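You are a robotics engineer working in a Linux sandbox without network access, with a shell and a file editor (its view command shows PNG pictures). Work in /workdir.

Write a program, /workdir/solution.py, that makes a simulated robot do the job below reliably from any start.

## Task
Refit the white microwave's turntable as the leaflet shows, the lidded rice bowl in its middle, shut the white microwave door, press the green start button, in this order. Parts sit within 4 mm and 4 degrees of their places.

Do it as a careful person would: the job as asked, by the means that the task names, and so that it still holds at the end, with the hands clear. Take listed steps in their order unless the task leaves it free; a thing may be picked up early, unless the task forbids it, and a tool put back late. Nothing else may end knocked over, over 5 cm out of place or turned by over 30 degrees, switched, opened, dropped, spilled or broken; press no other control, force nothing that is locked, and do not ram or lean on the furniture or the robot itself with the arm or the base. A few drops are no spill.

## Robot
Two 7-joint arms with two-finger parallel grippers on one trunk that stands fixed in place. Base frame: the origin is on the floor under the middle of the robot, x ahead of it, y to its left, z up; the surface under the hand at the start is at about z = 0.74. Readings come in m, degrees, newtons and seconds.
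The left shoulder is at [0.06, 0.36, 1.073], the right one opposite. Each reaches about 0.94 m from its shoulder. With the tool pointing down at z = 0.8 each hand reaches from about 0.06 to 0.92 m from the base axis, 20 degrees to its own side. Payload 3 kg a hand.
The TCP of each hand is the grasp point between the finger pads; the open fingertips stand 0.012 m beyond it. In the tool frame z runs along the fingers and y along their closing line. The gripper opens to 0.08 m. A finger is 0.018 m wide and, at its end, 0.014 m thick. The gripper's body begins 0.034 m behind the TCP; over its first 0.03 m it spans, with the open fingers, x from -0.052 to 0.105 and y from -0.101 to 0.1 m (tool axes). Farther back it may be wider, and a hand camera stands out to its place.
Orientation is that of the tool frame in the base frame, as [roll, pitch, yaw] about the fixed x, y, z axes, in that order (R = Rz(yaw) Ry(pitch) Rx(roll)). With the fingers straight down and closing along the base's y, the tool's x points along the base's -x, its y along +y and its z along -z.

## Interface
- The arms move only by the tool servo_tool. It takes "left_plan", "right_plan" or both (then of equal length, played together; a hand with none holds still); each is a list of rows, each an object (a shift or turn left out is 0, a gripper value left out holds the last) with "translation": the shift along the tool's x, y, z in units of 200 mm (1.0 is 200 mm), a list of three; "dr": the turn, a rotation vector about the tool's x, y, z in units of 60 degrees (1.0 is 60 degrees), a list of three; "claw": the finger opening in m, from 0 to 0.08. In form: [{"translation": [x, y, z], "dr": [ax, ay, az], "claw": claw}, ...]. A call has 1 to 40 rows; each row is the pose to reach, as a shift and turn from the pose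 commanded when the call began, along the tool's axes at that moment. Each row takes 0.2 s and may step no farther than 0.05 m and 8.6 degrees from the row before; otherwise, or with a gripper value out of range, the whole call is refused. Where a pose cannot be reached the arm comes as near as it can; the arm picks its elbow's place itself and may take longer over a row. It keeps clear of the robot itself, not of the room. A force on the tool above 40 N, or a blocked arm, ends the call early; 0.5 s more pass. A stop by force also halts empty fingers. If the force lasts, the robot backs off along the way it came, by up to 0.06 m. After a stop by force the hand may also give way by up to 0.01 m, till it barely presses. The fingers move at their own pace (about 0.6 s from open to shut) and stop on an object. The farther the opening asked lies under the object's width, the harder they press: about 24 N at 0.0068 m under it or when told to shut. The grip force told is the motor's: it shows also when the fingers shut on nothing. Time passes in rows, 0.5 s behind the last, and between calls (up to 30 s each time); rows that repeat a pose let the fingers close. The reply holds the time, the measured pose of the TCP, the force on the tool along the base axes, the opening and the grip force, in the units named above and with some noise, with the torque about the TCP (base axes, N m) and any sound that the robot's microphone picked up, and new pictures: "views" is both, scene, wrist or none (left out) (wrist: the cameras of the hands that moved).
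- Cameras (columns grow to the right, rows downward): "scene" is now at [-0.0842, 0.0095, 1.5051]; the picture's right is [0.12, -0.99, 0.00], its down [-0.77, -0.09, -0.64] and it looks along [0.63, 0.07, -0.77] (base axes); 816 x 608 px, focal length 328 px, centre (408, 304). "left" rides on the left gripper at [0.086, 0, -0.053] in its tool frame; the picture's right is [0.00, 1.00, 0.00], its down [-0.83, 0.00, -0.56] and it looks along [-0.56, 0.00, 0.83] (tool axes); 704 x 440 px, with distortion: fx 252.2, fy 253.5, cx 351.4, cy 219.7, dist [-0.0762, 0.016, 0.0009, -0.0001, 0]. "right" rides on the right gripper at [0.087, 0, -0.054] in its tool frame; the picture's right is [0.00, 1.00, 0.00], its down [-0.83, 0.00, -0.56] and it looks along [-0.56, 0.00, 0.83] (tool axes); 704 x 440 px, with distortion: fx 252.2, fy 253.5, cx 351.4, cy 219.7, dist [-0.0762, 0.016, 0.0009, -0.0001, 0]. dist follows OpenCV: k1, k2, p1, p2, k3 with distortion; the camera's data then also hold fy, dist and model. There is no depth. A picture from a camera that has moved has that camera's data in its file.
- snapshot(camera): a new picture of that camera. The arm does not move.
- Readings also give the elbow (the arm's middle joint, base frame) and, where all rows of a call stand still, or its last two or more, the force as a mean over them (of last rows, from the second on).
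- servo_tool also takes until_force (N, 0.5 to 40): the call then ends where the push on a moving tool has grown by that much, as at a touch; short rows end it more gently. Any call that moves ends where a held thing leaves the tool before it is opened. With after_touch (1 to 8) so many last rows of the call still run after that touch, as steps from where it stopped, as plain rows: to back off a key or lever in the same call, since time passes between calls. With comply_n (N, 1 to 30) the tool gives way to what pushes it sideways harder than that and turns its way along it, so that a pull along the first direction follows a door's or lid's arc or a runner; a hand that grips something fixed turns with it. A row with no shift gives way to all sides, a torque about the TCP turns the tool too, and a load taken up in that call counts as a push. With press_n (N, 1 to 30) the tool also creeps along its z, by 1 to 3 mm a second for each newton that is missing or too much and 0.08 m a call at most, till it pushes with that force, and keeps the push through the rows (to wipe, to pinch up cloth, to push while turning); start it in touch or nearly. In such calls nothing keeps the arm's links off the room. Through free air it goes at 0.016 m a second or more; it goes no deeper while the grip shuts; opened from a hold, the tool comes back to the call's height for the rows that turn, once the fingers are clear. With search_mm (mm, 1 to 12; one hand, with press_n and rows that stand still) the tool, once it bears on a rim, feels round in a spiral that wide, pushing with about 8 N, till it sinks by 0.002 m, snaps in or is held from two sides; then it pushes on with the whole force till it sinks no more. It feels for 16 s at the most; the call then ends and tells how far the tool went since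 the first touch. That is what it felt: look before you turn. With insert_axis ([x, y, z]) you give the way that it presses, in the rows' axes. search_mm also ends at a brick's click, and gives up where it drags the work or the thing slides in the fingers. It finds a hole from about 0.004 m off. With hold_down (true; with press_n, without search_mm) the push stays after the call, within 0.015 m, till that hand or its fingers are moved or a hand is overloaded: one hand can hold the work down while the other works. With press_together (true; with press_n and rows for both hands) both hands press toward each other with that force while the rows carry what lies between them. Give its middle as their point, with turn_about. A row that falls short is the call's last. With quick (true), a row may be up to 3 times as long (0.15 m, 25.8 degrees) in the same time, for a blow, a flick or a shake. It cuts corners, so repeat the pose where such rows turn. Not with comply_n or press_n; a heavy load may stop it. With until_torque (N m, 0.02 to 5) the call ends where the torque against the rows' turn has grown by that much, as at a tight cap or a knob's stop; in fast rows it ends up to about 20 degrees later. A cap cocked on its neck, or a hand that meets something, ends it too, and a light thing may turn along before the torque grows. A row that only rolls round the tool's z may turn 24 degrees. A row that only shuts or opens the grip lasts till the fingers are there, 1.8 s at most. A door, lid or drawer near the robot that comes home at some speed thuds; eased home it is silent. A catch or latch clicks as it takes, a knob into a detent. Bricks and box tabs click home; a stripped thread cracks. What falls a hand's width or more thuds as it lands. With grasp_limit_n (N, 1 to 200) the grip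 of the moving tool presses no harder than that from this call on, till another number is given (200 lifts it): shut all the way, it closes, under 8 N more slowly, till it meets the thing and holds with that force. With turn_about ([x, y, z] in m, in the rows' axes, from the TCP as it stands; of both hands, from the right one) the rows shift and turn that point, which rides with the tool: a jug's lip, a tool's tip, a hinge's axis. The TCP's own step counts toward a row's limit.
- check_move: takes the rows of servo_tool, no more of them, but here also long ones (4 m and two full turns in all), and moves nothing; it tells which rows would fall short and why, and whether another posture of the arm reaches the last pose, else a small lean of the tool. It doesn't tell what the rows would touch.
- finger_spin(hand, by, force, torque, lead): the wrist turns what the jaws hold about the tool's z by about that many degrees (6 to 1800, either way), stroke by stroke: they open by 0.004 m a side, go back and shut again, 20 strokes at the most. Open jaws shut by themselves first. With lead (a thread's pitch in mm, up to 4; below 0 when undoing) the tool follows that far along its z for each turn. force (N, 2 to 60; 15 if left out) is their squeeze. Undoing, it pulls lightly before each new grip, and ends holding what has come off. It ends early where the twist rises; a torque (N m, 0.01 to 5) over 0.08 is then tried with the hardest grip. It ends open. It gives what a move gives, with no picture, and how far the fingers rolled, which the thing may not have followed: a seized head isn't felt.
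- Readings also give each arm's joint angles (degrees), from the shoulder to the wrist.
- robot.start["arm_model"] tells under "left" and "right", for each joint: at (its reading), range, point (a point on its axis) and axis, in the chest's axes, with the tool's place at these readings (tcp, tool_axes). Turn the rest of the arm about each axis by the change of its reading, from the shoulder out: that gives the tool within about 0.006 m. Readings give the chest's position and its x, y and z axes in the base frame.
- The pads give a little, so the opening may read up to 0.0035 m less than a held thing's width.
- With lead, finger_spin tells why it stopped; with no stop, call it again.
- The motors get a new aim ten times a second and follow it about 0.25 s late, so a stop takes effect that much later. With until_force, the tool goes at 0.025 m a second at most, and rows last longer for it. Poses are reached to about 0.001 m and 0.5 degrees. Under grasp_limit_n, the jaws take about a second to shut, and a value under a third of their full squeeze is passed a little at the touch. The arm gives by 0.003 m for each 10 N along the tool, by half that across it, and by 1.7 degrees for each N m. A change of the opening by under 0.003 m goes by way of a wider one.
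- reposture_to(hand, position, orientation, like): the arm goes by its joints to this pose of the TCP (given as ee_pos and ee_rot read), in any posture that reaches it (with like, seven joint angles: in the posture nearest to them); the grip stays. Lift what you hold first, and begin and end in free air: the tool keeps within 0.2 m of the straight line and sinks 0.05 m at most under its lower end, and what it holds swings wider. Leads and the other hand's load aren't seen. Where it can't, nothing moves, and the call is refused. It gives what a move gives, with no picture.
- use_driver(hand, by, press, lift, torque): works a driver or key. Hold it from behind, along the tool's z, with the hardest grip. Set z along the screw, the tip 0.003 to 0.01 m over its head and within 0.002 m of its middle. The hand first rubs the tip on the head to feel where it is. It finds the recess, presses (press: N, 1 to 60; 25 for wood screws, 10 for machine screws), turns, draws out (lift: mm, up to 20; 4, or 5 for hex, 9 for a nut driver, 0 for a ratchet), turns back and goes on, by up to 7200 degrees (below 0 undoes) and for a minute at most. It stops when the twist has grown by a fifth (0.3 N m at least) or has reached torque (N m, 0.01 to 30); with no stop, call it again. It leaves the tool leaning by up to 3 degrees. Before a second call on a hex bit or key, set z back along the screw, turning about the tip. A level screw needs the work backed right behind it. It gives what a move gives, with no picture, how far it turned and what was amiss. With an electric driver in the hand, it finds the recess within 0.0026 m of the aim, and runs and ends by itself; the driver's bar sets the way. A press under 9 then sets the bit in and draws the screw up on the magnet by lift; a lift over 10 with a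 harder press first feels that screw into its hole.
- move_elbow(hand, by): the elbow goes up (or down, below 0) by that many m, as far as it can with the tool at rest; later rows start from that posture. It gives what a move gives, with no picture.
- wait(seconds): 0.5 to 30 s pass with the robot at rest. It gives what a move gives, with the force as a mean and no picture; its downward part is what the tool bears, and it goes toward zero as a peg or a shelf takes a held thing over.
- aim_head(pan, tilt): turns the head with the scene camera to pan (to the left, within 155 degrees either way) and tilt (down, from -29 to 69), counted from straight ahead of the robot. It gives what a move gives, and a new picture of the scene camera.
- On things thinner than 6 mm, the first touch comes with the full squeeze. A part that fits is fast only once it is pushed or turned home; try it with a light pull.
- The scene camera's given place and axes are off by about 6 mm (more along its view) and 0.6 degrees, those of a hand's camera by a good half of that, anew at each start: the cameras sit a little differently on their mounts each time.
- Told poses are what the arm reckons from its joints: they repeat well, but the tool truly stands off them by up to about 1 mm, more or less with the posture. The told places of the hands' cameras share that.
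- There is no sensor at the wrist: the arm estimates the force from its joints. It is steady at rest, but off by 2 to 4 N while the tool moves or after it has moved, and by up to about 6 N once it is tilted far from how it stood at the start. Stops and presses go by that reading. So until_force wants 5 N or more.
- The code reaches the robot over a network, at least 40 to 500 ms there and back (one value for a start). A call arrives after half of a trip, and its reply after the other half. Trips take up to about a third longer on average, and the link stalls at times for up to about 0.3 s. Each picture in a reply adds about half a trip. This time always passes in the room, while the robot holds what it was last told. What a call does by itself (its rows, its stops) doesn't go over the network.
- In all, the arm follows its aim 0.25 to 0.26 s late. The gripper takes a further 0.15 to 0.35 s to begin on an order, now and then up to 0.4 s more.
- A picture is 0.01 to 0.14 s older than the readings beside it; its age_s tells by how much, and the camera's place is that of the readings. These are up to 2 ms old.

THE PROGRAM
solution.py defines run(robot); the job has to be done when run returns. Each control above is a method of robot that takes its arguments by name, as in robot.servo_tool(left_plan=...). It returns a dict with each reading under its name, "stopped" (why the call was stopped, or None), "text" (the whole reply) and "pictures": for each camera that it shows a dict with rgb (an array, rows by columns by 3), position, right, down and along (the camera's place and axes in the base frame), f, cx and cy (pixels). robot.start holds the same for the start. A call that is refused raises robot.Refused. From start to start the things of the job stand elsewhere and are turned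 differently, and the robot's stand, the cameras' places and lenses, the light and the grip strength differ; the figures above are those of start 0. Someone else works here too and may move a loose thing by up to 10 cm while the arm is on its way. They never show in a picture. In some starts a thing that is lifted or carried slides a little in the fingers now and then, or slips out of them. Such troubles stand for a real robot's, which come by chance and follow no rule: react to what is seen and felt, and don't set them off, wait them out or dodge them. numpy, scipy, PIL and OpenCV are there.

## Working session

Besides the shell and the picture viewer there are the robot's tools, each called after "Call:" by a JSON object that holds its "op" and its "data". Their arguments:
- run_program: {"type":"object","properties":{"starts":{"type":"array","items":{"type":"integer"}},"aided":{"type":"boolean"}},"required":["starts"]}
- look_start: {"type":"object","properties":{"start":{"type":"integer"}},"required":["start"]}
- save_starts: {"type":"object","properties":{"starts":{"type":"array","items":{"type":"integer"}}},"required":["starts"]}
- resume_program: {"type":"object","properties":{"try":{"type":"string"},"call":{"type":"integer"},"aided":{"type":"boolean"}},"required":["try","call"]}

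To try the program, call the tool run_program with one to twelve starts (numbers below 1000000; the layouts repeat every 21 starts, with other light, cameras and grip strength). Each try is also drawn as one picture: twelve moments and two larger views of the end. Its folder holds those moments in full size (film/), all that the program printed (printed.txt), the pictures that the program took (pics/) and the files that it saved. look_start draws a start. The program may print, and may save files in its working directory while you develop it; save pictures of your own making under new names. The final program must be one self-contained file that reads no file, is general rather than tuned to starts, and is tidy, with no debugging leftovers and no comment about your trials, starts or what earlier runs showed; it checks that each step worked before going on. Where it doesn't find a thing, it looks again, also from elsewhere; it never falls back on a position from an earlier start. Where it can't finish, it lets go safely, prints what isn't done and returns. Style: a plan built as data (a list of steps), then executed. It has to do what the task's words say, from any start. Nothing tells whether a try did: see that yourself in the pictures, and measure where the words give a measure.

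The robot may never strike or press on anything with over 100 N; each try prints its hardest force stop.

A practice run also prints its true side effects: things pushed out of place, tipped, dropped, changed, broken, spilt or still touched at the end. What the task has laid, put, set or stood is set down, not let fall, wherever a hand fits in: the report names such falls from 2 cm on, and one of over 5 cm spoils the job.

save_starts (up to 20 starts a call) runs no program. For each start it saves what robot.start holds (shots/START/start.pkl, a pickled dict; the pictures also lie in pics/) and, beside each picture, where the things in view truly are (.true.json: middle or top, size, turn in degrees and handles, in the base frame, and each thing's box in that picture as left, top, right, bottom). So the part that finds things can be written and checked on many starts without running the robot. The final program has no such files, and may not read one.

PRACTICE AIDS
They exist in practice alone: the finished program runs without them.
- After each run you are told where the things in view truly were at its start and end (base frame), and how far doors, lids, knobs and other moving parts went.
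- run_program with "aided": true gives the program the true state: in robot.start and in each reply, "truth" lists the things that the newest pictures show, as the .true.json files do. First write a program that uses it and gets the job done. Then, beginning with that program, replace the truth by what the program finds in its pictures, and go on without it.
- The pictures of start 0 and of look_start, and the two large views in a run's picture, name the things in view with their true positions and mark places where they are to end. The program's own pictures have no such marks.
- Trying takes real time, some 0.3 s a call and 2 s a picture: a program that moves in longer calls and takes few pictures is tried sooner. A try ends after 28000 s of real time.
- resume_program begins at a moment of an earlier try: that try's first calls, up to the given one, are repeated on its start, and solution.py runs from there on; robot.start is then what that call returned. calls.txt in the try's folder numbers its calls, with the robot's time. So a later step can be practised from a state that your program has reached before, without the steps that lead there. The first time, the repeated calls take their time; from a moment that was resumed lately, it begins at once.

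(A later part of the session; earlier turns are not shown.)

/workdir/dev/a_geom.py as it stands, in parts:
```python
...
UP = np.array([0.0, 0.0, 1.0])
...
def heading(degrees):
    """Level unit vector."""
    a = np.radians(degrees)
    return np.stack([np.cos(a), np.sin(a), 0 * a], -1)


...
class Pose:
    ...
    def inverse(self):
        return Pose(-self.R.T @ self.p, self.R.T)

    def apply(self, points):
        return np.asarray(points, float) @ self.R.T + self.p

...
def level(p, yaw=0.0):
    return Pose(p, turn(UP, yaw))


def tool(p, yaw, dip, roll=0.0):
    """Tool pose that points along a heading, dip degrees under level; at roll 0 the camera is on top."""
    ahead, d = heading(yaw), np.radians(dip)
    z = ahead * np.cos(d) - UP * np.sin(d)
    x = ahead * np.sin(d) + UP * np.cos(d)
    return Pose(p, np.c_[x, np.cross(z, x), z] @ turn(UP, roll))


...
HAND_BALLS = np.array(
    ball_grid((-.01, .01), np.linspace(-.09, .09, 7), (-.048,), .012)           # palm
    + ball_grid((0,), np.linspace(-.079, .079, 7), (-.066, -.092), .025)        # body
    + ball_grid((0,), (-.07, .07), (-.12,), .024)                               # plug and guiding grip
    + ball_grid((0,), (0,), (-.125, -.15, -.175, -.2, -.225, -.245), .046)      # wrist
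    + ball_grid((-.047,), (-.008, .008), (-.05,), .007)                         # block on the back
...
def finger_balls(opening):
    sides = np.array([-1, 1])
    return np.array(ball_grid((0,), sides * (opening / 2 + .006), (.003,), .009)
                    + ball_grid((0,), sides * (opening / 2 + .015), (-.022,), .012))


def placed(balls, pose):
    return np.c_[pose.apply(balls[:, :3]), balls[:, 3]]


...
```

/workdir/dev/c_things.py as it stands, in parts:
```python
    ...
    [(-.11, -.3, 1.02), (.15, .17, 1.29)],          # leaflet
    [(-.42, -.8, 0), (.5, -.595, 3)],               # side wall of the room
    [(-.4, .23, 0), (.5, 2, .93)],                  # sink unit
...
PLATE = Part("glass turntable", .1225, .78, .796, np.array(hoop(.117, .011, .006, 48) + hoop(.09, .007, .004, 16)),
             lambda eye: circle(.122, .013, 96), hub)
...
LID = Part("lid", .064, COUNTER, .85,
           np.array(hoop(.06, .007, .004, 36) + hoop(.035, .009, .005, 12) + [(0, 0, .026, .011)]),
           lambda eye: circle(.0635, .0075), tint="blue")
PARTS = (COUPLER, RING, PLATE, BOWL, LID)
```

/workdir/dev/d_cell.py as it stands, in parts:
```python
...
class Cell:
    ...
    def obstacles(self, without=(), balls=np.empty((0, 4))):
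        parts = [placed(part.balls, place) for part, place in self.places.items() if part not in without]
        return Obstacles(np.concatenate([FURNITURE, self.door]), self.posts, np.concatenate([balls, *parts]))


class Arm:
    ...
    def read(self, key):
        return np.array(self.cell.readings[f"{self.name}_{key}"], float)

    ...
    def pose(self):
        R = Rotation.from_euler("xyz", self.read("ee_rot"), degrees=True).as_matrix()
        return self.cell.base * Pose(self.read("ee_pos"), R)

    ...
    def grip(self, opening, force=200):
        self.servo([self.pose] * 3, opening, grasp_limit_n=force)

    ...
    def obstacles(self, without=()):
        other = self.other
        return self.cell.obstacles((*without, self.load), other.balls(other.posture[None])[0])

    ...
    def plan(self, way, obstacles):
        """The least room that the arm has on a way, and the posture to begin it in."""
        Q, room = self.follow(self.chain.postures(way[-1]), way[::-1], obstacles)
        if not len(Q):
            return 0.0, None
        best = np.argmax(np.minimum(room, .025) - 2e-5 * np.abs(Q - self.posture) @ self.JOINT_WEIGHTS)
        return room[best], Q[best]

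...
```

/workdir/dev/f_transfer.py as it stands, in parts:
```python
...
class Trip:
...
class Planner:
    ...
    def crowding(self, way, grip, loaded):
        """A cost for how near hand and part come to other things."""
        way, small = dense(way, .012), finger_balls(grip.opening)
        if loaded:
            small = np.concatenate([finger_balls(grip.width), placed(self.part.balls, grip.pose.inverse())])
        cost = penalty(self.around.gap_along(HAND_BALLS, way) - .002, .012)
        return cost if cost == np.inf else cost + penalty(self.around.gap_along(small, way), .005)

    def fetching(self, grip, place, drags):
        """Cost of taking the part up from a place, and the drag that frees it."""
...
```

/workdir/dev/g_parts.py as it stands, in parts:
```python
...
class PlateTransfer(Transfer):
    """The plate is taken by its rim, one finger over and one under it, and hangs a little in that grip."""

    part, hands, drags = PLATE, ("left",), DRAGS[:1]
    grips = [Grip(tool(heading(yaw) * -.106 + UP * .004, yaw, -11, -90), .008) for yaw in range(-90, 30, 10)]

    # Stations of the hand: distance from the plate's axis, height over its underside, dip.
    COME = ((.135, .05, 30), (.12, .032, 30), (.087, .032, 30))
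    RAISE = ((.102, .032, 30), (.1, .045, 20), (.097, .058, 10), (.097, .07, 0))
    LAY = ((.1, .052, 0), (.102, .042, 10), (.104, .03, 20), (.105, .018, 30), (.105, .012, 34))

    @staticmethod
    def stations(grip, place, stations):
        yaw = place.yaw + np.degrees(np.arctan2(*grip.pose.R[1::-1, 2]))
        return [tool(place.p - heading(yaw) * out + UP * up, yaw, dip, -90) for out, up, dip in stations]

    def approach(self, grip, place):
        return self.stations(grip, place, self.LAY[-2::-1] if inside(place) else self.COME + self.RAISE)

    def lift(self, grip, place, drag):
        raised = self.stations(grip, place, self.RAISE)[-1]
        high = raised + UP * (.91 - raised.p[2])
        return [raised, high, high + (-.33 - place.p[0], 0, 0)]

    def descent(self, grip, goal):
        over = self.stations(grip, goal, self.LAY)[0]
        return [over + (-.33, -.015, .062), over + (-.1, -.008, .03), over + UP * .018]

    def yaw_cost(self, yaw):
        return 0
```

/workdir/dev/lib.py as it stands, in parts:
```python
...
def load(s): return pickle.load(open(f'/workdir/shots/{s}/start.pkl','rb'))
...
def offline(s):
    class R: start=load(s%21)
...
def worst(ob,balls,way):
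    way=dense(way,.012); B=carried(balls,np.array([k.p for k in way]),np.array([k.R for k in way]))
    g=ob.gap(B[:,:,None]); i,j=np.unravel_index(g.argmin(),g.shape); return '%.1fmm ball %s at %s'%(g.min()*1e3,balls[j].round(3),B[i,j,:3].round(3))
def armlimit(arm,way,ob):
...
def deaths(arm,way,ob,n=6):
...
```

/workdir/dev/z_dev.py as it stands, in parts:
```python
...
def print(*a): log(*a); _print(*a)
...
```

View /workdir/start0/pics/000_scene.png

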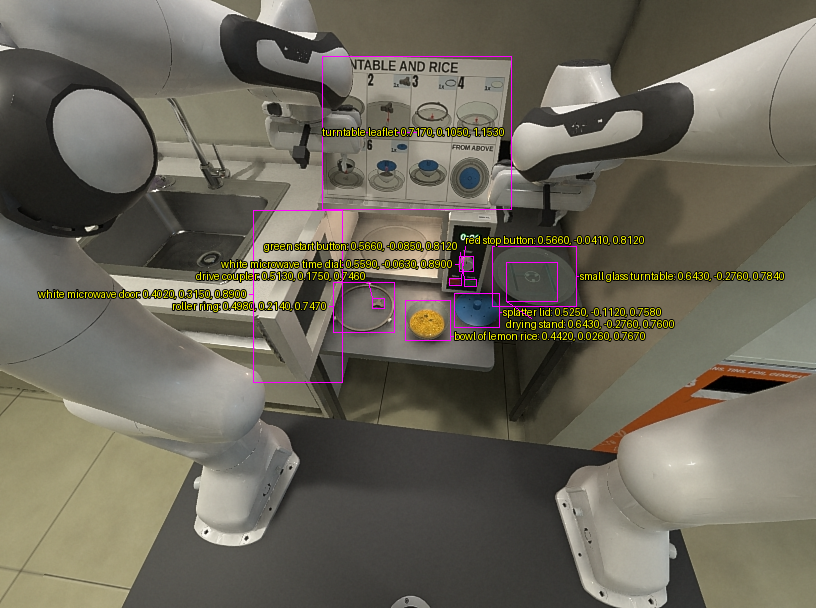

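```bash
cd /workdir; cat layouts.txt | head -60; ls runs/021_start1 runs/020_start1 runs/012_start3; cat runs/021_start1/printed.txt; python3 -c "
import json,glob
for f in glob.glob('/workdir/shots/0/pics/*scene*.true.json'):
    for t in json.load(open(f))['things']: print(t)
"
```

```text
== 0 [0.6052, 0.295, 1.1216] [0.539, -0.182, 1.061] [-0.0, 0.0, 1.0729] [6.8, 50.4] 328.0 252.2
    roller ring [0.498, 0.214, 0.747] [0.175, 0.183, 0.014] -86.0 [0.74, 0.754]    
    small glass turntable [0.643, -0.276, 0.784] [0.245, 0.245, 0.022] -85.0 [0.773, 0.795]    
    bowl of lemon rice [0.442, 0.026, 0.767] [0.121, 0.121, 0.055] -90.0 [0.74, 0.795]    
    splatter lid [0.525, -0.112, 0.758] [0.128, 0.128, 0.036] -85.0 [0.74, 0.776]    
    drive coupler [0.513, 0.175, 0.746] [0.035, 0.032, 0.012] -93.0 [0.74, 0.752]    
    white microwave door [0.402, 0.315, 0.89]    [[0.265, 0.364, 0.89]] [0.57, 0.328, 0.88] [0.0, 0.0, -1.0] 90.0
    green start button [0.566, -0.085, 0.812]    [[0.562, -0.085, 0.812]]  [1.0, 0.0, 0.0] -0.0
    white microwave time dial [0.559, -0.063, 0.89]    [[0.556, -0.063, 0.89]] [0.568, -0.063, 0.89] [1.0, 0.0, 0.0] 0.0
    turntable leaflet [0.717, 0.105, 1.153] [0.42, 0.193, 0.265] -90.0 [1.02, 1.285]    
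    red stop button [0.566, -0.041, 0.812]    [[0.562, -0.041, 0.812]]  [1.0, 0.0, 0.0] -0.0
    drying stand [0.643, -0.276, 0.76] [0.122, 0.124, 0.04] -85.0 [0.74, 0.78]    
== 1 [0.6053, 0.2498, 1.1225] [0.5962, -0.2311, 1.1131] [0.0, 0.0001, 1.0729] [6.0, 50.2] 334.5 252.2
    roller ring [0.495, 0.232, 0.747] [0.175, 0.183, 0.014] -84.0 [0.74, 0.754]    
    small glass turntable [0.638, -0.291, 0.784] [0.245, 0.245, 0.022] -93.0 [0.773, 0.795]    
    bowl of lemon rice [0.442, 0.026, 0.767] [0.121, 0.121, 0.055] -90.0 [0.74, 0.795]    
    splatter lid [0.544, -0.112, 0.758] [0.128, 0.128, 0.036] -93.0 [0.74, 0.776]    
    drive coupler [0.533, 0.124, 0.746] [0.035, 0.032, 0.012] -86.0 [0.74, 0.752]    
    white microwave door [0.402, 0.315, 0.89]    [[0.265, 0.364, 0.89]] [0.57, 0.328, 0.88] [0.0, 0.0, -1.0] 90.0
    green start button [0.566, -0.085, 0.812]    [[0.562, -0.085, 0.812]]  [1.0, 0.0, 0.0] -0.0
    turntable leaflet [0.766, 0.098, 1.153] [0.42, 0.193, 0.265] -93.0 [1.02, 1.285]    
    white microwave time dial [0.559, -0.063, 0.89]    [[0.556, -0.063, 0.89]] [0.568, -0.063, 0.89] [1.0, 0.0, 0.0] 0.0
    red stop button [0.566, -0.041, 0.812]    [[0.562, -0.041, 0.812]]  [1.0, 0.0, 0.0] -0.0
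    drying stand [0.638, -0.291, 0.76] [0.122, 0.124, 0.04] -93.0 [0.74, 0.78]    
== 2 [0.4943, 0.2625, 1.1168] [0.4869, -0.1872, 1.0368] [-0.0002, 0.0, 1.0731] [-1.7, 50.1] 332.5 252.2
    roller ring [0.539, 0.183, 0.747] [0.175, 0.183, 0.014] -85.0 [0.74, 0.754]    
    small glass turntable [0.673, -0.325, 0.784] [0.245, 0.245, 0.022] -84.0 [0.773, 0.795]    
    bowl of lemon rice [0.492, -0.024, 0.767] [0.121, 0.121, 0.055] -90.0 [0.74, 0.795]    
    splatter lid [0.553, -0.163, 0.758] [0.128, 0.128, 0.036] -84.0 [0.74, 0.776]    
    drive coupler [0.559, 0.186, 0.746] [0.035, 0.032, 0.012] -98.0 [0.74, 0.752]    
    white microwave door [0.452, 0.265, 0.89]    [[0.315, 0.314, 0.89]] [0.62, 0.278, 0.88] [0.0, 0.0, -1.0] 90.0
    green start button [0.616, -0.135, 0.812]    [[0.612, -0.135, 0.812]]  [1.0, 0.0, 0.0] -0.0
    white microwave time dial [0.609, -0.113, 0.89]    [[0.606, -0.113, 0.89]] [0.618, -0.113, 0.89] [1.0, 0.0, 0.0] 0.0
    red stop button [0.616, -0.091, 0.812]    [[0.612, -0.091, 0.812]]  [1.0, 0.0, 0.0] -0.0
    turntable leaflet [0.792, 0.049, 1.153] [0.42, 0.193, 0.265] -91.0 [1.02, 1.285]    
    drying stand [0.673, -0.325, 0.76] [0.122, 0.124, 0.04] -84.0 [0.74, 0.78]    
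== 3 [0.614, 0.253, 1.0677] [0.5603, -0.2195, 1.0531] [0.0001, 0.0001, 1.073] [1.6, 48.7] 423.4 252.2
    roller ring [0.524, 0.179, 0.747] [0.175, 0.183, 0.014] -78.0 [0.74, 0.754]    
    small glass turntable [0.67, -0.351, 0.784] [0.245, 0.245, 0.022] -97.0 [0.773, 0.795]    
    bowl of lemon rice [0.492, -0.024, 0.767] [0.121, 0.121, 0.055] -90.0 [0.74, 0.795]    
    splatter lid [0.589, -0.165, 0.758] [0.128, 0.128, 0.036] -97.0 [0.74, 0.776]    
    drive coupler [0.613, 0.028, 0.746] [0.035, 0.032, 0.012] -92.0 [0.74, 0.752]    
    white microwave door [0.452, 0.265, 0.89]    [[0.315, 0.314, 0.89]] [0.62, 0.278, 0.88] [0.0, 0.0, -1.0] 90.0
    green start button [0.616, -0.135, 0.812]    [[0.612, -0.135, 0.812]]  [1.0, 0.0, 0.0] -0.0
    white microwave time dial [0.609, -0.113, 0.89]    [[0.606, -0.113, 0.89]] [0.618, -0.113, 0.89] [1.0, 0.0, 0.0] 0.0
    turntable leaflet [0.767, 0.055, 1.153] [0.42, 0.193, 0.265] -90.0 [1.02, 1.285]    
    red stop button [0.616, -0.091, 0.812]    [[0.612, -0.091, 0.812]]  [1.0, 0.0, 0.0] -0.0
    drying stand [0.67, -0.351, 0.76] [0.122, 0.124, 0.04] -97.0 [0.74, 0.78]    
== 4 [0.4638, 0.1424, 1.0254] [0.4934, -0.2636, 1.0643] [-0.0001, 0.0001, 1.073] [-0.8, 50.4] 402.8 252.2
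    roller ring [0.552, 0.161, 0.747] [0.175, 0.183, 0.014] -84.0 [0.74, 0.754]    
    small glass turntable [0.658, -0.345, 0.784] [0.245, 0.245, 0.022] -93.0 [0.773, 0.795]    
    bowl of lemon rice [0.492, -0.024, 0.767] [0.121, 0.121, 0.055] -90.0 [0.74, 0.795]    
    splatter lid [0.564, -0.166, 0.758] [0.128, 0.128, 0.036] -93.0 [0.74, 0.776]    
    drive coupler [0.602, 0.0, 0.746] [0.035, 0.032, 0.012] -73.0 [0.74, 0.752]    
    white microwave door [0.452, 0.265, 0.89]    [[0.315, 0.314, 0.89]] [0.62, 0.278, 0.88] [0.0, 0.0, -1.0] 90.0
    green start button [0.616, -0.135, 0.812]    [[0.612, -0.135, 0.812]]  [1.0, 0.0, 0.0] -0.0
    white microwave time dial [0.609, -0.113, 0.89]    [[0.606, -0.113, 0.89]] [0.618, -0.113, 0.89] [1.0, 0.0, 0.0] 0.0
    turntable leaflet [0.769, 0.049, 1.153] [0.42, 0.193, 0.265] -92.0 [1.02, 1.285]    
    red stop button [0.616, -0.091, 0.812]    [[0.612, -0.091, 0.812]]  [1.0, 0.0, 0.0] -0.0
    drying stand [0.658, -0.345, 0.76] [0.122, 0.124, 0.04] -93.0 [0.74, 0.78]    
runs/012_start3:
calls.txt
film
film.png
pics
printed.txt
solution.py

runs/020_start1:
calls.txt
film
film.png
log.txt
meta.pkl
pics
printed.txt
solution.py
state_ring.pkl

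runs/021_start1:
calls.txt
film
film.png
log.txt
pics
printed.txt
solution.py
[-164.  -99. -164.    6. -164.  -33. -209.] [164.  99. 164. 174. 164. 179. 119.]
{'name': 'roller ring', 'centre': [0.498, 0.214, 0.747], 'size': [0.175, 0.183, 0.014], 'yaw': -86.0, 'tilt': 0, 'foot_top_z': [0.74, 0.754], 'box': [333, 282, 394, 332]}
{'name': 'small glass turntable', 'centre': [0.643, -0.276, 0.784], 'size': [0.245, 0.245, 0.022], 'yaw': -85.0, 'tilt': 0, 'foot_top_z': [0.773, 0.795], 'box': [492, 246, 576, 306]}
{'name': 'bowl of lemon rice', 'centre': [0.442, 0.026, 0.767], 'size': [0.121, 0.121, 0.055], 'yaw': -90.0, 'tilt': 0, 'foot_top_z': [0.74, 0.795], 'box': [405, 300, 450, 340]}
{'name': 'splatter lid', 'centre': [0.525, -0.112, 0.758], 'size': [0.128, 0.128, 0.036], 'yaw': -85.0, 'tilt': 0, 'foot_top_z': [0.74, 0.776], 'box': [454, 293, 499, 327]}
{'name': 'drive coupler', 'centre': [0.513, 0.175, 0.746], 'size': [0.035, 0.032, 0.012], 'yaw': -93.0, 'tilt': 0, 'foot_top_z': [0.74, 0.752], 'box': [372, 298, 384, 308]}
{'name': 'white microwave door', 'centre': [0.402, 0.315, 0.89], 'handles': [[0.265, 0.364, 0.89]], 'moves': 'turns', 'axis': [0.0, 0.0, -1.0], 'pivot': [0.57, 0.328, 0.88], 'now': 90.0, 'shut_open': [0.0, 90.0], 'box': [253, 210, 342, 382]}
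{'name': 'green start button', 'centre': [0.566, -0.085, 0.812], 'handles': [[0.562, -0.085, 0.812]], 'moves': 'slides', 'axis': [1.0, 0.0, 0.0], 'now': -0.0, 'shut_open': [0.0, 0.003], 'box': [464, 279, 476, 286]}
{'name': 'white microwave time dial', 'centre': [0.559, -0.063, 0.89], 'handles': [[0.556, -0.063, 0.89]], 'moves': 'turns', 'axis': [1.0, 0.0, 0.0], 'pivot': [0.568, -0.063, 0.89], 'now': 0.0, 'shut_open': [0.0, 300.0], 'box': [459, 256, 473, 271]}
{'name': 'turntable leaflet', 'centre': [0.717, 0.105, 1.153], 'size': [0.42, 0.193, 0.265], 'yaw': -90.0, 'tilt': 0, 'foot_top_z': [1.02, 1.285], 'box': [322, 56, 511, 209]}
{'name': 'red stop button', 'centre': [0.566, -0.041, 0.812], 'handles': [[0.562, -0.041, 0.812]], 'moves': 'slides', 'axis': [1.0, 0.0, 0.0], 'now': -0.0, 'shut_open': [0.0, 0.003], 'box': [449, 278, 461, 285]}
{'name': 'drying stand', 'centre': [0.643, -0.276, 0.76], 'size': [0.122, 0.124, 0.04], 'yaw': -85.0, 'tilt': 0, 'foot_top_z': [0.74, 0.78], 'box': [506, 262, 557, 301]}
```

```bash
cd /workdir/dev; python3 - <<'E'
import re
s=open('g_parts.py').read()
a=s.index("    def lift(self, grip, place, drag):\n        raised")
s=s[:a]+'''    def lift(self, grip, place, drag):
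        raised = self.stations(grip, place, self.RAISE)[-1]
        return [raised, raised + UP * (self.carry_height - raised.p[2])]

    def descent(self, grip, goal):
        """Round the panel, with the wrist kept between the two arms' bases, and into the cavity."""
        way, pivot = [], self.cell.base.apply(self.PIVOT)
        for middle in self.ROUND_PANEL:
            yaw = np.clip(np.degrees(np.arctan2(*(middle - pivot[:2])[::-1])), *self.CLIP)
            way.append(tool((*middle, self.carry_height) - .1 * heading(yaw), yaw, 0, -90))
        over = self.stations(grip, goal, self.LAY)[0]
        return [*way, over + (-.12, -.008, .06), over + UP * .018]

    def yaw_cost(self, yaw):
        return 0
'''
s=s.replace('''    # Stations of the hand''','''    carry_height = .915
    PIVOT, CLIP = (.1, 0, 0), (-35, 10)
    ROUND_PANEL = ((-.22, -.42), (-.29, -.36), (-.32, -.28), (-.32, -.17), (-.285, -.08), (-.22, -.03))

    # Stations of the hand''').replace("for yaw in range(-90, 30, 10)]","for yaw in range(-50, -9, 5)]")
open('g_parts.py','w').write(s)
E
cat > t2.py <<'E'
from lib import *
for s in eval(sys.argv[1]):
    c=offline(s); t=PlateTransfer(c); P=level(c.places[PLATE].p,0); 
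    if len(sys.argv)>2: exec(sys.argv[2])
    ob=c.left.obstacles(PARTS[:3])
    for hs in (0,):
        row=[]
        for G in t.grips:
            hp=round(np.degrees(np.arctan2(*G.pose.R[1::-1,2]))); goal=level((0,0,PLATE.seat),hs-hp); T=Trip(0,G,np.zeros(3),goal)
            f=t.fetching(G,P,t.drags)[0]; e=t.crowding(t.approach(G,goal),G,False)+t.crowding(t.descent(G,goal),G,True); x=t.crowding([t.lift(G,P,0)[-1],t.descent(G,goal)[0]],G,True)
            row.append('  F   ' if f==np.inf else '  E   ' if e==np.inf else '  X   ' if x==np.inf else '%2.0f/%-3.0f'%(1e3*c.left.plan(t.way(T,P),ob)[0],f+e+x))
        print('%2d %s %3d'%(s,P.p[:2].round(3),round(c.places[PLATE].yaw)),' '.join(row))
E
time python3 t2.py 'range(21)'
```

```text
 0 [-0.088 -0.436]   5   F      F      F      F      F      F    18/8   22/8   22/8  
 1 [-0.093 -0.451]  -3   F      F      F      F    22/10   4/8   18/8   22/8   22/8  
 2 [-0.108 -0.435]   6   F      F      F      F      F     0/8   22/8   22/8   22/8  
 3 [-0.111 -0.461]  -7   F      F      F     0/8    0/8    0/8   22/8   22/8   22/8  
 4 [-0.123 -0.455]  -3   F      F      F     0/8    0/8    0/8   22/8   22/8    9/7  
 5 [-0.144 -0.457]  -8   F      F     0/8    0/8    0/7    7/7    7/6    0/6    0/6  
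 6 [-0.109 -0.433]   8   F      F      F      F      F     0/8    0/8    0/8    0/8  
 7 [-0.121 -0.441]   0   F      F      F      F     0/8   16/8   16/8   16/8    0/8  
 8 [-0.131 -0.46 ]  -4   F      F      F     0/8    0/8   16/8   16/7   16/7    0/7  
 9 [-0.133 -0.436]   0   F      F      F      F     0/8   16/8   16/7   16/7    0/7  
10 [-0.152 -0.471] -10   F      F      F      F      F      F      F      F      F   
11 [-0.107 -0.437]   6   F      F      F      F      F     0/8    0/8    0/8    0/8  
12 [-0.139 -0.469]  -3   F      F      F      F      F      F    21/12  21/10  15/10 
13 [-0.118 -0.47 ]  -6   F      F      F      F      F      F      F      F     0/12 
14 [-0.115 -0.452]   2   F      F      F      F     0/8    0/8    0/8    0/8    0/8  
15 [-0.036 -0.441]  14   F      F      F      F      F      F      F    21/8   21/8  
16 [-0.109 -0.454]  -5   F      F      F      F     0/8    0/8    0/8    0/8    0/8  
17 [-0.082 -0.47 ]  -4   F      F      F      F      F      F      F      F     0/13 
18 [-0.063 -0.437]   7   F      F      F      F      F      F    20/11  22/8   22/8  
19 [-0.102 -0.448]  -1   F      F      F      F     0/8    0/8   22/8   22/8   22/8  
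20 [-0.104 -0.461]   0   F      F      F      F     0/8   17/8   21/8   21/8   21/8  
real	0m34.594s
user	0m17.271s
sys	0m0.887s
```

```bash
cd /workdir/dev; cat > t3.py <<'E'
from lib import *
for s,hp in eval(sys.argv[1]):
    c=offline(s); t=PlateTransfer(c); P=level(c.places[PLATE].p,0); print(s,hp,P.p[:2],c.places[LID].p, c.posts[:2,:2].ravel())
    if len(sys.argv)>2: exec(sys.argv[2])
    ob=t.around
    G=t.grips[(hp+50)//5]; ld=np.concatenate([finger_balls(G.width), placed(PLATE.balls, G.pose.inverse())])
    print(' ',worst(ob,HAND_BALLS,t.approach(G,P)),'|',worst(ob,ld,t.lift(G,P,0)))
    goal=level((0,0,PLATE.seat),-hp)
    #print(' ',worst(ob,HAND_BALLS,t.descent(G,goal)),'|',worst(ob,ld,t.descent(G,goal)))
    way=t.way(Trip(0,G,0,goal),P)
    deaths(c.left,way,c.left.obstacles(PARTS[:3]),3); print(armlimit(c.left,way,c.left.obstacles(PARTS[:3])))
E
python3 t3.py '[(6,-20),(11,-20),(14,-25),(10,-20),(13,-20),(17,-20),(3,-30)]'
```

```text
6 -20 [-0.109 -0.433] [-0.236 -0.276  0.74 ] [-0.721   0.3501 -0.721  -0.3699]
  4.8mm ball [ 0.01  -0.09  -0.048  0.012] at [-0.271 -0.363  0.757] | 33.1mm ball [ 0.11  -0.006  0.066  0.006] at [-0.1   -0.319  0.844]
left alive 0 of 46
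   2/66 [-0.1   0.    0.83] q[82, 78, -48, 104, 52, -27, -64] link 10 [-0.34 -0.03  0.79]
   24/66 [-0.38 -0.06  0.92] q[139, 56, -70, 139, -100, 38, 90] link 3 [-0.84  0.02  1.21]
   49/66 [-0.2  -0.4   0.92] q[73, 81, -37, 39, -85, 36, 40] miss
no plan
11 -20 [-0.107 -0.437] [-0.229 -0.275  0.74 ] [-0.7208  0.4    -0.721  -0.32  ]
  4.8mm ball [ 0.01  -0.09  -0.048  0.012] at [-0.269 -0.367  0.757] | 32.4mm ball [-0.11  -0.021  0.145  0.006] at [-0.1   -0.557  0.829]
left alive 0 of 43
   1/66 [-0.1   0.    0.82] q[83, 83, -50, 80, 115, -16, -126] miss
   1/66 [-0.1   0.    0.82] q[83, 84, -51, 78, 121, -16, -131] miss
   2/66 [-0.1   0.    0.83] q[91, 90, -59, 98, 58, -13, -57] link 10 [-0.34 -0.02  0.79]
no plan
14 -25 [-0.115 -0.452] [-0.223 -0.28   0.74 ] [-0.7209  0.3999 -0.7209 -0.3201]
  4.8mm ball [ 0.01  -0.09  -0.048  0.012] at [-0.27  -0.369  0.757] | 16.8mm ball [-0.106 -0.023  0.154  0.006] at [-0.108 -0.572  0.827]
left alive 0 of 44
   1/66 [-0.1   0.    0.82] q[83, 84, -51, 78, 121, -16, -131] miss
   2/66 [-0.1   0.    0.83] q[91, 90, -59, 98, 58, -13, -57] link 10 [-0.34 -0.02  0.79]
   2/66 [-0.1   0.    0.83] q[91, 102, -89, 86, -94, -19, 106] j2
no plan
10 -20 [-0.152 -0.471] [-0.223 -0.282  0.74 ] [-0.6708  0.2002 -0.671  -0.5198]
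  10.3mm ball [ 0.01  -0.09  -0.048  0.012] at [-0.285 -0.412  0.76 ] | -1.6mm ball [-0.11  -0.021  0.145  0.006] at [-0.145 -0.591  0.829]
left alive 7 of 24
   0/64 [-0.1   0.    0.81] q[40, 32, -17, 124, -148, 34, 84] link 10 [-0.24  0.09  0.99]
   0/64 [-0.1   0.    0.81] q[143, -52, -124, 130, -153, 58, 40] link 9 [-0.3   0.15  0.95]
   1/64 [-0.1   0.    0.82] q[105, 98, -68, 119, 166, 20, -153] j5
(np.float64(0.022), (0.029, 10, array([-0.43,  0.06,  1.01]), 49), (9.5, 'j5', 63, array([  70.,   44.,  -45.,  121., -155.,   24.,  109.])), 64)
13 -20 [-0.118 -0.47 ] [-0.203 -0.287  0.74 ] [-0.6707  0.3002 -0.6709 -0.4198]
  5.0mm ball [ 0.01  -0.09  -0.048  0.012] at [-0.273 -0.403  0.757] | -0.6mm ball [-0.11  -0.021  0.145  0.006] at [-0.111 -0.59   0.829]
left alive 3 of 38
   2/66 [-0.1   0.    0.83] q[86, 73, -47, 122, 40, -36, -51] link 10 [-0.34 -0.01  0.79]
   2/66 [-0.1   0.    0.83] q[91, 77, -52, 123, 35, -33, -40] link 10 [-0.34  0.02  0.79]
   26/66 [-0.4  -0.11  0.92] q[148, 47, -68, 146, -95, 46, 85] link 3 [-0.82  0.01  1.24]
(np.float64(0.016), (0.021, 0, array([-0.8 ,  0.03,  1.21]), 27), (16.5, 'j7', 59, array([  91.,   61.,  -54.,  118., -121.,   44.,  103.])), 66)
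17 -20 [-0.082 -0.47 ] [-0.171 -0.288  0.74 ] [-0.721   0.35   -0.7212 -0.37  ]
  4.8mm ball [-0.01  -0.09  -0.048  0.012] at [-0.251 -0.419  0.757] | -0.6mm ball [-0.11  -0.021  0.145  0.006] at [-0.075 -0.59   0.829]
left alive 0 of 46
   2/68 [-0.1   0.    0.83] q[82, 78, -47, 104, 52, -27, -64] link 10 [-0.34 -0.03  0.79]
   24/68 [-0.38 -0.06  0.92] q[139, 56, -69, 139, -101, 38, 90] link 3 [-0.84  0.02  1.21]
   49/68 [-0.21 -0.42  0.92] q[68, 87, -34, 26, -83, 34, 34] link 1 [-0.52  0.09  1.05]
no plan
3 -30 [-0.111 -0.461] [-0.192 -0.275  0.74 ] [-0.7208  0.2501 -0.721  -0.4699]
  4.8mm ball [-0.01  -0.09  -0.048  0.012] at [-0.268 -0.382  0.757] | 7.3mm ball [-0.101 -0.025  0.163  0.006] at [-0.105 -0.582  0.825]
left alive 0 of 28
   58/65 [-0.2  -0.41  0.82] q[69, 68, -30, 63, -107, 10, 54] miss
   58/65 [-0.2  -0.41  0.82] q[64, 66, -21, 64, -112, 14, 51] miss
   58/65 [-0.2  -0.41  0.82] q[68, 68, -29, 63, -108, 11, 54] miss
no plan
```

```bash
cd /workdir/dev; sed -i 's/(.5, -.595, 3)\],  /(.5, -.602, 3)],  /' c_things.py; python3 - <<'E'
s=open('g_parts.py').read()
s=s.replace("yaw, -11, -90), .008) for yaw in range(-50, -9, 5)]","yaw, -11, roll), .008)\n             for roll, yaw in product((-90, 90), range(-40, 11, 10))]")
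s=s.replace("yaw, dip, -90) for out","yaw, dip, roll) for out").replace("grip.pose.R[1::-1, 2]))\n","grip.pose.R[1::-1, 2]))\n        roll = -90 * np.sign(grip.pose.R[2, 1])\n")
s=s.replace("yaw, 0, -90))","yaw, 0, -90 * np.sign(grip.pose.R[2, 1])))")
open('g_parts.py','w').write(s)
E
grep -n "602" c_things.py; python3 -c "
from lib import *
print(tool((0,0,0),0,0,-90).R)"
cat > t2.py <<'E'
from lib import *
for s in eval(sys.argv[1]):
    c=offline(s); t=PlateTransfer(c); P=level(c.places[PLATE].p,0); 
    if len(sys.argv)>2: exec(sys.argv[2])
    for a in c.arms:
        ob=a.obstacles(PARTS[:3]); hs=0
        row=[]
        for G in t.grips:
            hp=round(np.degrees(np.arctan2(*G.pose.R[1::-1,2]))); goal=level((0,0,PLATE.seat),hs-hp); T=Trip(0,G,np.zeros(3),goal)
            f=t.fetching(G,P,t.drags)[0]; e=t.crowding(t.approach(G,goal),G,False)+t.crowding(t.descent(G,goal),G,True); x=t.crowding([t.lift(G,P,0)[-1],t.descent(G,goal)[0]],G,True)
            row.append(' F' if f==np.inf else ' E' if e==np.inf else ' X' if x==np.inf else '%2.0f'%(1e3*a.plan(t.way(T,P),ob)[0]))
        print('%2d %s %3d'%(s,P.p[:2].round(3),round(c.places[PLATE].yaw)) if a is c.left else '',' '.join(row[:6]),'|',' '.join(row[6:]),end=' || ' if a is c.left else '\n')
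E
time python3 t2.py 'range(21)'
```

```text
22:    [(-.42, -.8, 0), (.5, -.602, 3)],               # side wall of the room
[[ 0.  0.  1.]
 [ 1. -0.  0.]
 [ 0.  1.  0.]]
 0 [-0.088 -0.436]   5  F  F 18 22 18  0 |  F  F 20 20 20  0 ||   F  F 26 35  0  0 |  F  F 29 25  0  0
 1 [-0.093 -0.451]  -3  F 22 18 22 22  0 |  F 20 20 20 20  0 ||   F 25 37 30  0  0 |  F 30 27 30  0  0
 2 [-0.108 -0.435]   6  F  F 22 22  0  0 |  F  F 27 27  0  0 ||   F  F 34 18  0  0 |  F  F 33 18  0  0
 3 [-0.111 -0.461]  -7  F  0 22 22  0  0 |  0  0 27 11  0  F ||   F 34 34  9  0  0 | 33 33 36  9  0  F
 4 [-0.123 -0.455]  -3  F  0 22  9  0  0 |  F  0 27  2  0  0 ||   F 34 34 11  0  0 |  F 33 33 11  0  0
 5 [-0.144 -0.457]  -8  0  0  7  0  0  0 |  0  0 20  0  0  F ||  29 29 28  0  0  0 | 30 30 29  0  0  F
 6 [-0.109 -0.433]   8  F  F  0  0  0  0 |  F  F  0  0  0  0 ||   F  F 18  0  0  0 |  F  F 18  0  0  0
 7 [-0.121 -0.441]   0  F  0 16  0  0  0 |  F  0 17  0  0  0 ||   F 20 20  0  0  0 |  F 20 20  0  0  0
 8 [-0.131 -0.46 ]  -4  F  0 16  0  0  0 |  F  0 17  0  0  F ||   F 20 18  0  0  0 |  F 20 18  0  0  F
 9 [-0.133 -0.436]   0  F  0 16  0  0  0 |  F  0 17  0  0  0 ||   F 20 20  0  0  0 |  F 20 20  0  0  0
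10 [-0.152 -0.471] -10 18 22 22 22  0  0 | 20 20 20 20  0  F ||  31 31 25 19  0  0 | 30 30 25 17  0  F
11 [-0.107 -0.437]   6  F  F  0  0  0  0 |  F  F  0  0  0  0 ||   F  F  0  0  0  0 |  F  F  0  0  0  0
12 [-0.139 -0.469]  -3  F  5 21 15  F  X |  F  1 16  1  F  F ||   F 20 13  0  F  X |  F 20  8  0  F  F
13 [-0.118 -0.47 ]  -6  0  0 16  0  0  0 |  0  0 17  0  0  F ||  20 20 19  0  0  0 | 20 20 19  0  0  F
14 [-0.115 -0.452]   2  F  0  0  0  0  0 |  F  0  0  0  0  0 ||   F  1  0  0  0  0 |  F  0  0  0  0  0
15 [-0.036 -0.441]  14  F  F  F 21 21  0 |  F  F 15 16 16  0 ||   F  F  F 16  0  0 |  F  F 22 16  0  0
16 [-0.109 -0.454]  -5  F  0  0  0  0  0 |  F  0  0  0  0  0 ||   F 18 14  0  0  0 |  F 18 14  0  0  0
17 [-0.082 -0.47 ]  -4  F  0  0  0  0  0 |  F  0  0  0  0  F ||   F 18 10  0  0  0 |  F 18 10  0  0  F
18 [-0.063 -0.437]   7  F  F 20 22  0  0 |  F  F 11 27  0  0 ||   F  F 34 17  0  0 |  F  F 36 17  0  0
19 [-0.102 -0.448]  -1  F  0 22 22  0  0 |  F  0 27 27  0  0 ||   F 34 34 14  0  0 |  F 33 33 14  0  0
20 [-0.104 -0.461]   0  F  0 21 21  0  0 |  F  0 16 16  1  F ||   F 22 17  8  0  0 |  F 22 17  8  0  F
real	1m52.779s
user	1m10.664s
sys	0m1.668s
```

```bash
cd /workdir/dev; sed -i 's/product((-90, 90), range(-40, 11, 10))/product((-90, 90), range(-35, -9, 5))/' g_parts.py; sed -i "s/for a in c.arms:/for a in [c.right]:/; s/ if a is c.left else '',/,/; s/end=' || ' if a is c.left else '.n'//" t2.py
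(python3 t2.py '(0,6,7,11,12,14,15,16,17,18)' 't.PIVOT=(.1,.1,0);t.CLIP=(-45,10)' > /tmp/o1 &  python3 t2.py '(0,6,7,11,12,14,15,16,17,18)' 't.PIVOT=(.1,.05,0);t.CLIP=(-55,10)' >/tmp/o2; wait); cat /tmp/o1; echo; cat /tmp/o2
cat > t3.py <<'E'
from lib import *
for s,k in eval(sys.argv[1]):
    c=offline(s); t=PlateTransfer(c); P=level(c.places[PLATE].p,0)
    if len(sys.argv)>2: exec(sys.argv[2])
    ob=t.around
    G=t.grips[k]; hp=round(np.degrees(np.arctan2(*G.pose.R[1::-1,2]))); ld=np.concatenate([finger_balls(G.width), placed(PLATE.balls, G.pose.inverse())])
    print(s,hp,P.p[:2],c.places[LID].p, c.posts[:2,:2].ravel())
    print(' ',worst(ob,HAND_BALLS,t.approach(G,P)),'|',worst(ob,HAND_BALLS,t.lift(G,P,0)))
    goal=level((0,0,PLATE.seat),-hp)
    way=t.way(Trip(0,G,0,goal),P); a=c.right
    deaths(a,way,a.obstacles(PARTS[:3]),3); print(armlimit(a,way,a.obstacles(PARTS[:3])))
E
python3 t3.py '[(11,3),(11,1),(11,7),(14,3),(15,2),(15,8)]' 't.PIVOT=(.1,.1,0);t.CLIP=(-45,10)'
```

```text
 0 [-0.088 -0.436]   5  F  F  F 37 37 35 |  F  F 27 25 36 35
 6 [-0.109 -0.433]   8  F  F 35 21  3  0 |  F  F 35 21  3  0
 7 [-0.121 -0.441]   0  F 35 30 26 16  0 |  F 35 30 26 16  0
11 [-0.107 -0.437]   6  F  F 22  3  0  0 |  F  F 22  3  0  0
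12 [-0.139 -0.469]  -3 28 22 15  8  3  0 | 28 24 17  8  3  0
14 [-0.115 -0.452]   2  F 24 16  0  0  0 |  F 24 16  0  0  0
15 [-0.036 -0.441]  14  F  F  F  F 31 16 |  F  F  F 35 31 16
16 [-0.109 -0.454]  -5  F 35 30 14  0  0 | 35 35 31 14  0  0
17 [-0.082 -0.47 ]  -4  F 35 25 10  0  0 | 35 35 26 10  0  0
18 [-0.063 -0.437]   7  F  F  F 34 27 17 |  F  F 36 36 30 17

 0 [-0.088 -0.436]   5  F  F  F 25 37 35 |  F  F 29 27 26 35
 6 [-0.109 -0.433]   8  F  F 36 21  3  0 |  F  F 36 21  3  0
 7 [-0.121 -0.441]   0  F 35 30 26 16  0 |  F 35 30 26 16  0
11 [-0.107 -0.437]   6  F  F 22  3  0  0 |  F  F 22  4  0  0
12 [-0.139 -0.469]  -3 28 22 21  8  3  0 | 28 24 21  8  3  0
14 [-0.115 -0.452]   2  F 31 16  0  0  0 |  F 31 16  0  0  0
15 [-0.036 -0.441]  14  F  F  F  F 29 16 |  F  F  F 32 31 16
16 [-0.109 -0.454]  -5  F 36 30 14  0  0 | 36 36 31 14  0  0
17 [-0.082 -0.47 ]  -4  F 36 26 10  0  0 | 36 36 26 10  0  0
18 [-0.063 -0.437]   7  F  F  F 34 27 17 |  F  F 36 36 30 17
11 -20 [-0.107 -0.437] [-0.229 -0.275  0.74 ] [-0.7208  0.4    -0.721  -0.32  ]
  4.8mm ball [ 0.01  -0.09  -0.048  0.012] at [-0.269 -0.367  0.757] | 6.0mm ball [ 0.    -0.079 -0.066  0.025] at [-0.26  -0.381  0.771]
right alive 4 of 36
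   60/66 [-0.2  -0.4   0.81] q[53, 39, -51, 138, -169, 35, -59] j5
   60/66 [-0.2  -0.4   0.81] q[55, 41, -53, 138, -169, 35, -57] j5
   61/66 [-0.19 -0.41  0.81] q[28, 29, -32, 136, -165, 38, -79] j5
(np.float64(0.003), (0.032, 12, array([-0.52,  0.05,  1.  ]), 46), (0.6, 'j5', 4, array([  -1.,   24.,   -6.,  137., -163.,   41.,  -93.])), 66)
11 -30 [-0.107 -0.437] [-0.229 -0.275  0.74 ] [-0.7208  0.4    -0.721  -0.32  ]
  -1.8mm ball [ 0.01  -0.09  -0.048  0.012] at [-0.26  -0.337  0.757] | 1.9mm ball [ 0.    -0.079 -0.092  0.025] at [-0.271 -0.342  0.771]
right alive 16 of 36
   15/66 [-0.24 -0.01  0.91] q[125, 99, -83, 128, -95, 0, -73] miss
   15/66 [-0.24 -0.01  0.91] q[121, 75, -75, 130, -101, 21, -81] miss
   15/66 [-0.24 -0.01  0.91] q[123, 85, -78, 130, -98, 13, -78] miss
(np.float64(0.024), (0.032, 12, array([-0.52,  0.05,  1.  ]), 46), (11.0, 'j4', 27, array([ 22.,  10.,  17., 163., -97.,  92., -98.])), 66)
11 -30 [-0.107 -0.437] [-0.229 -0.275  0.74 ] [-0.7208  0.4    -0.721  -0.32  ]
  -1.8mm ball [-0.01   0.09  -0.048  0.012] at [-0.26  -0.337  0.757] | 1.9mm ball [ 0.     0.079 -0.092  0.025] at [-0.271 -0.342  0.771]
right alive 19 of 41
   6/66 [-0.1   0.    0.85] q[-12, 60, 48, 116, -167, 86, 48] j5
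   53/66 [-0.19 -0.39  0.85] q[-51, 43, 46, 147, -166, 98, 62] j5
   55/66 [-0.19 -0.39  0.84] q[74, 62, -60, 138, -130, 43, 120] j7
(np.float64(0.024), (0.032, 12, array([-0.52,  0.05,  1.  ]), 46), (11.0, 'j4', 27, array([ 21.,  10.,  17., 163., -97.,  92.,  82.])), 66)
14 -20 [-0.115 -0.452] [-0.223 -0.28   0.74 ] [-0.7209  0.3999 -0.7209 -0.3201]
  4.9mm ball [ 0.01  -0.09  -0.048  0.012] at [-0.277 -0.382  0.757] | 6.0mm ball [ 0.    -0.079 -0.066  0.025] at [-0.268 -0.396  0.771]
right alive 0 of 36
   59/66 [-0.21 -0.42  0.82] q[55, 41, -53, 141, -167, 43, -59] j5
   59/66 [-0.21 -0.42  0.82] q[57, 43, -55, 141, -167, 42, -56] j5
   59/66 [-0.21 -0.42  0.82] q[63, 50, -59, 141, -168, 40, -46] j5
no plan
15 -25 [-0.036 -0.441] [-0.179 -0.298  0.74 ] [-0.6209  0.25   -0.6211 -0.47  ]
  -16.5mm ball [ 0.092  0.    -0.066  0.018] at [-0.164 -0.28   0.854] | -9.7mm ball [ 0.103 -0.008 -0.067  0.008] at [-0.141 -0.278  0.842]
right alive 13 of 37
   42/69 [-0.3  -0.34  0.92] q[-21, 56, 74, 155, -99, 143, -99] link 2 [-0.44 -0.54  1.2 ]
   50/69 [-0.16 -0.39  0.92] q[-29, 26, 57, 156, -130, 102, -111] link 0 [-0.41 -0.54  1.32]
   63/69 [-0.13 -0.4   0.81] q[-21, 26, 36, 145, -133, 60, -113] link 0 [-0.41 -0.54  1.31]
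(np.float64(0.038), (0.04, 10, array([-0.31, -0.11,  0.88]), 62), (17.8, 'j4', 22, array([  18.,   15.,   27.,  156.,  -99.,   95., -102.])), 69)
15 -25 [-0.036 -0.441] [-0.179 -0.298  0.74 ] [-0.6209  0.25   -0.6211 -0.47  ]
  -5.6mm ball [-0.01   0.09  -0.048  0.012] at [-0.197 -0.355  0.757] | -3.2mm ball [ 0.     0.079 -0.092  0.025] at [-0.207 -0.361  0.771]
right alive 16 of 45
   46/69 [-0.24 -0.37  0.92] q[-29, 39, 69, 158, -114, 122, 71] link 0 [-0.37 -0.54  1.27]
   50/69 [-0.16 -0.39  0.92] q[-29, 26, 57, 156, -130, 102, 69] link 0 [-0.41 -0.54  1.32]
   60/69 [-0.13 -0.4   0.83] q[-20, 30, 38, 148, -138, 81, 71] link 0 [-0.39 -0.54  1.3 ]
(np.float64(0.038), (0.04, 10, array([-0.31, -0.11,  0.88]), 62), (17.8, 'j4', 22, array([ 19.,  14.,  26., 156., -99.,  95.,  78.])), 69)
```

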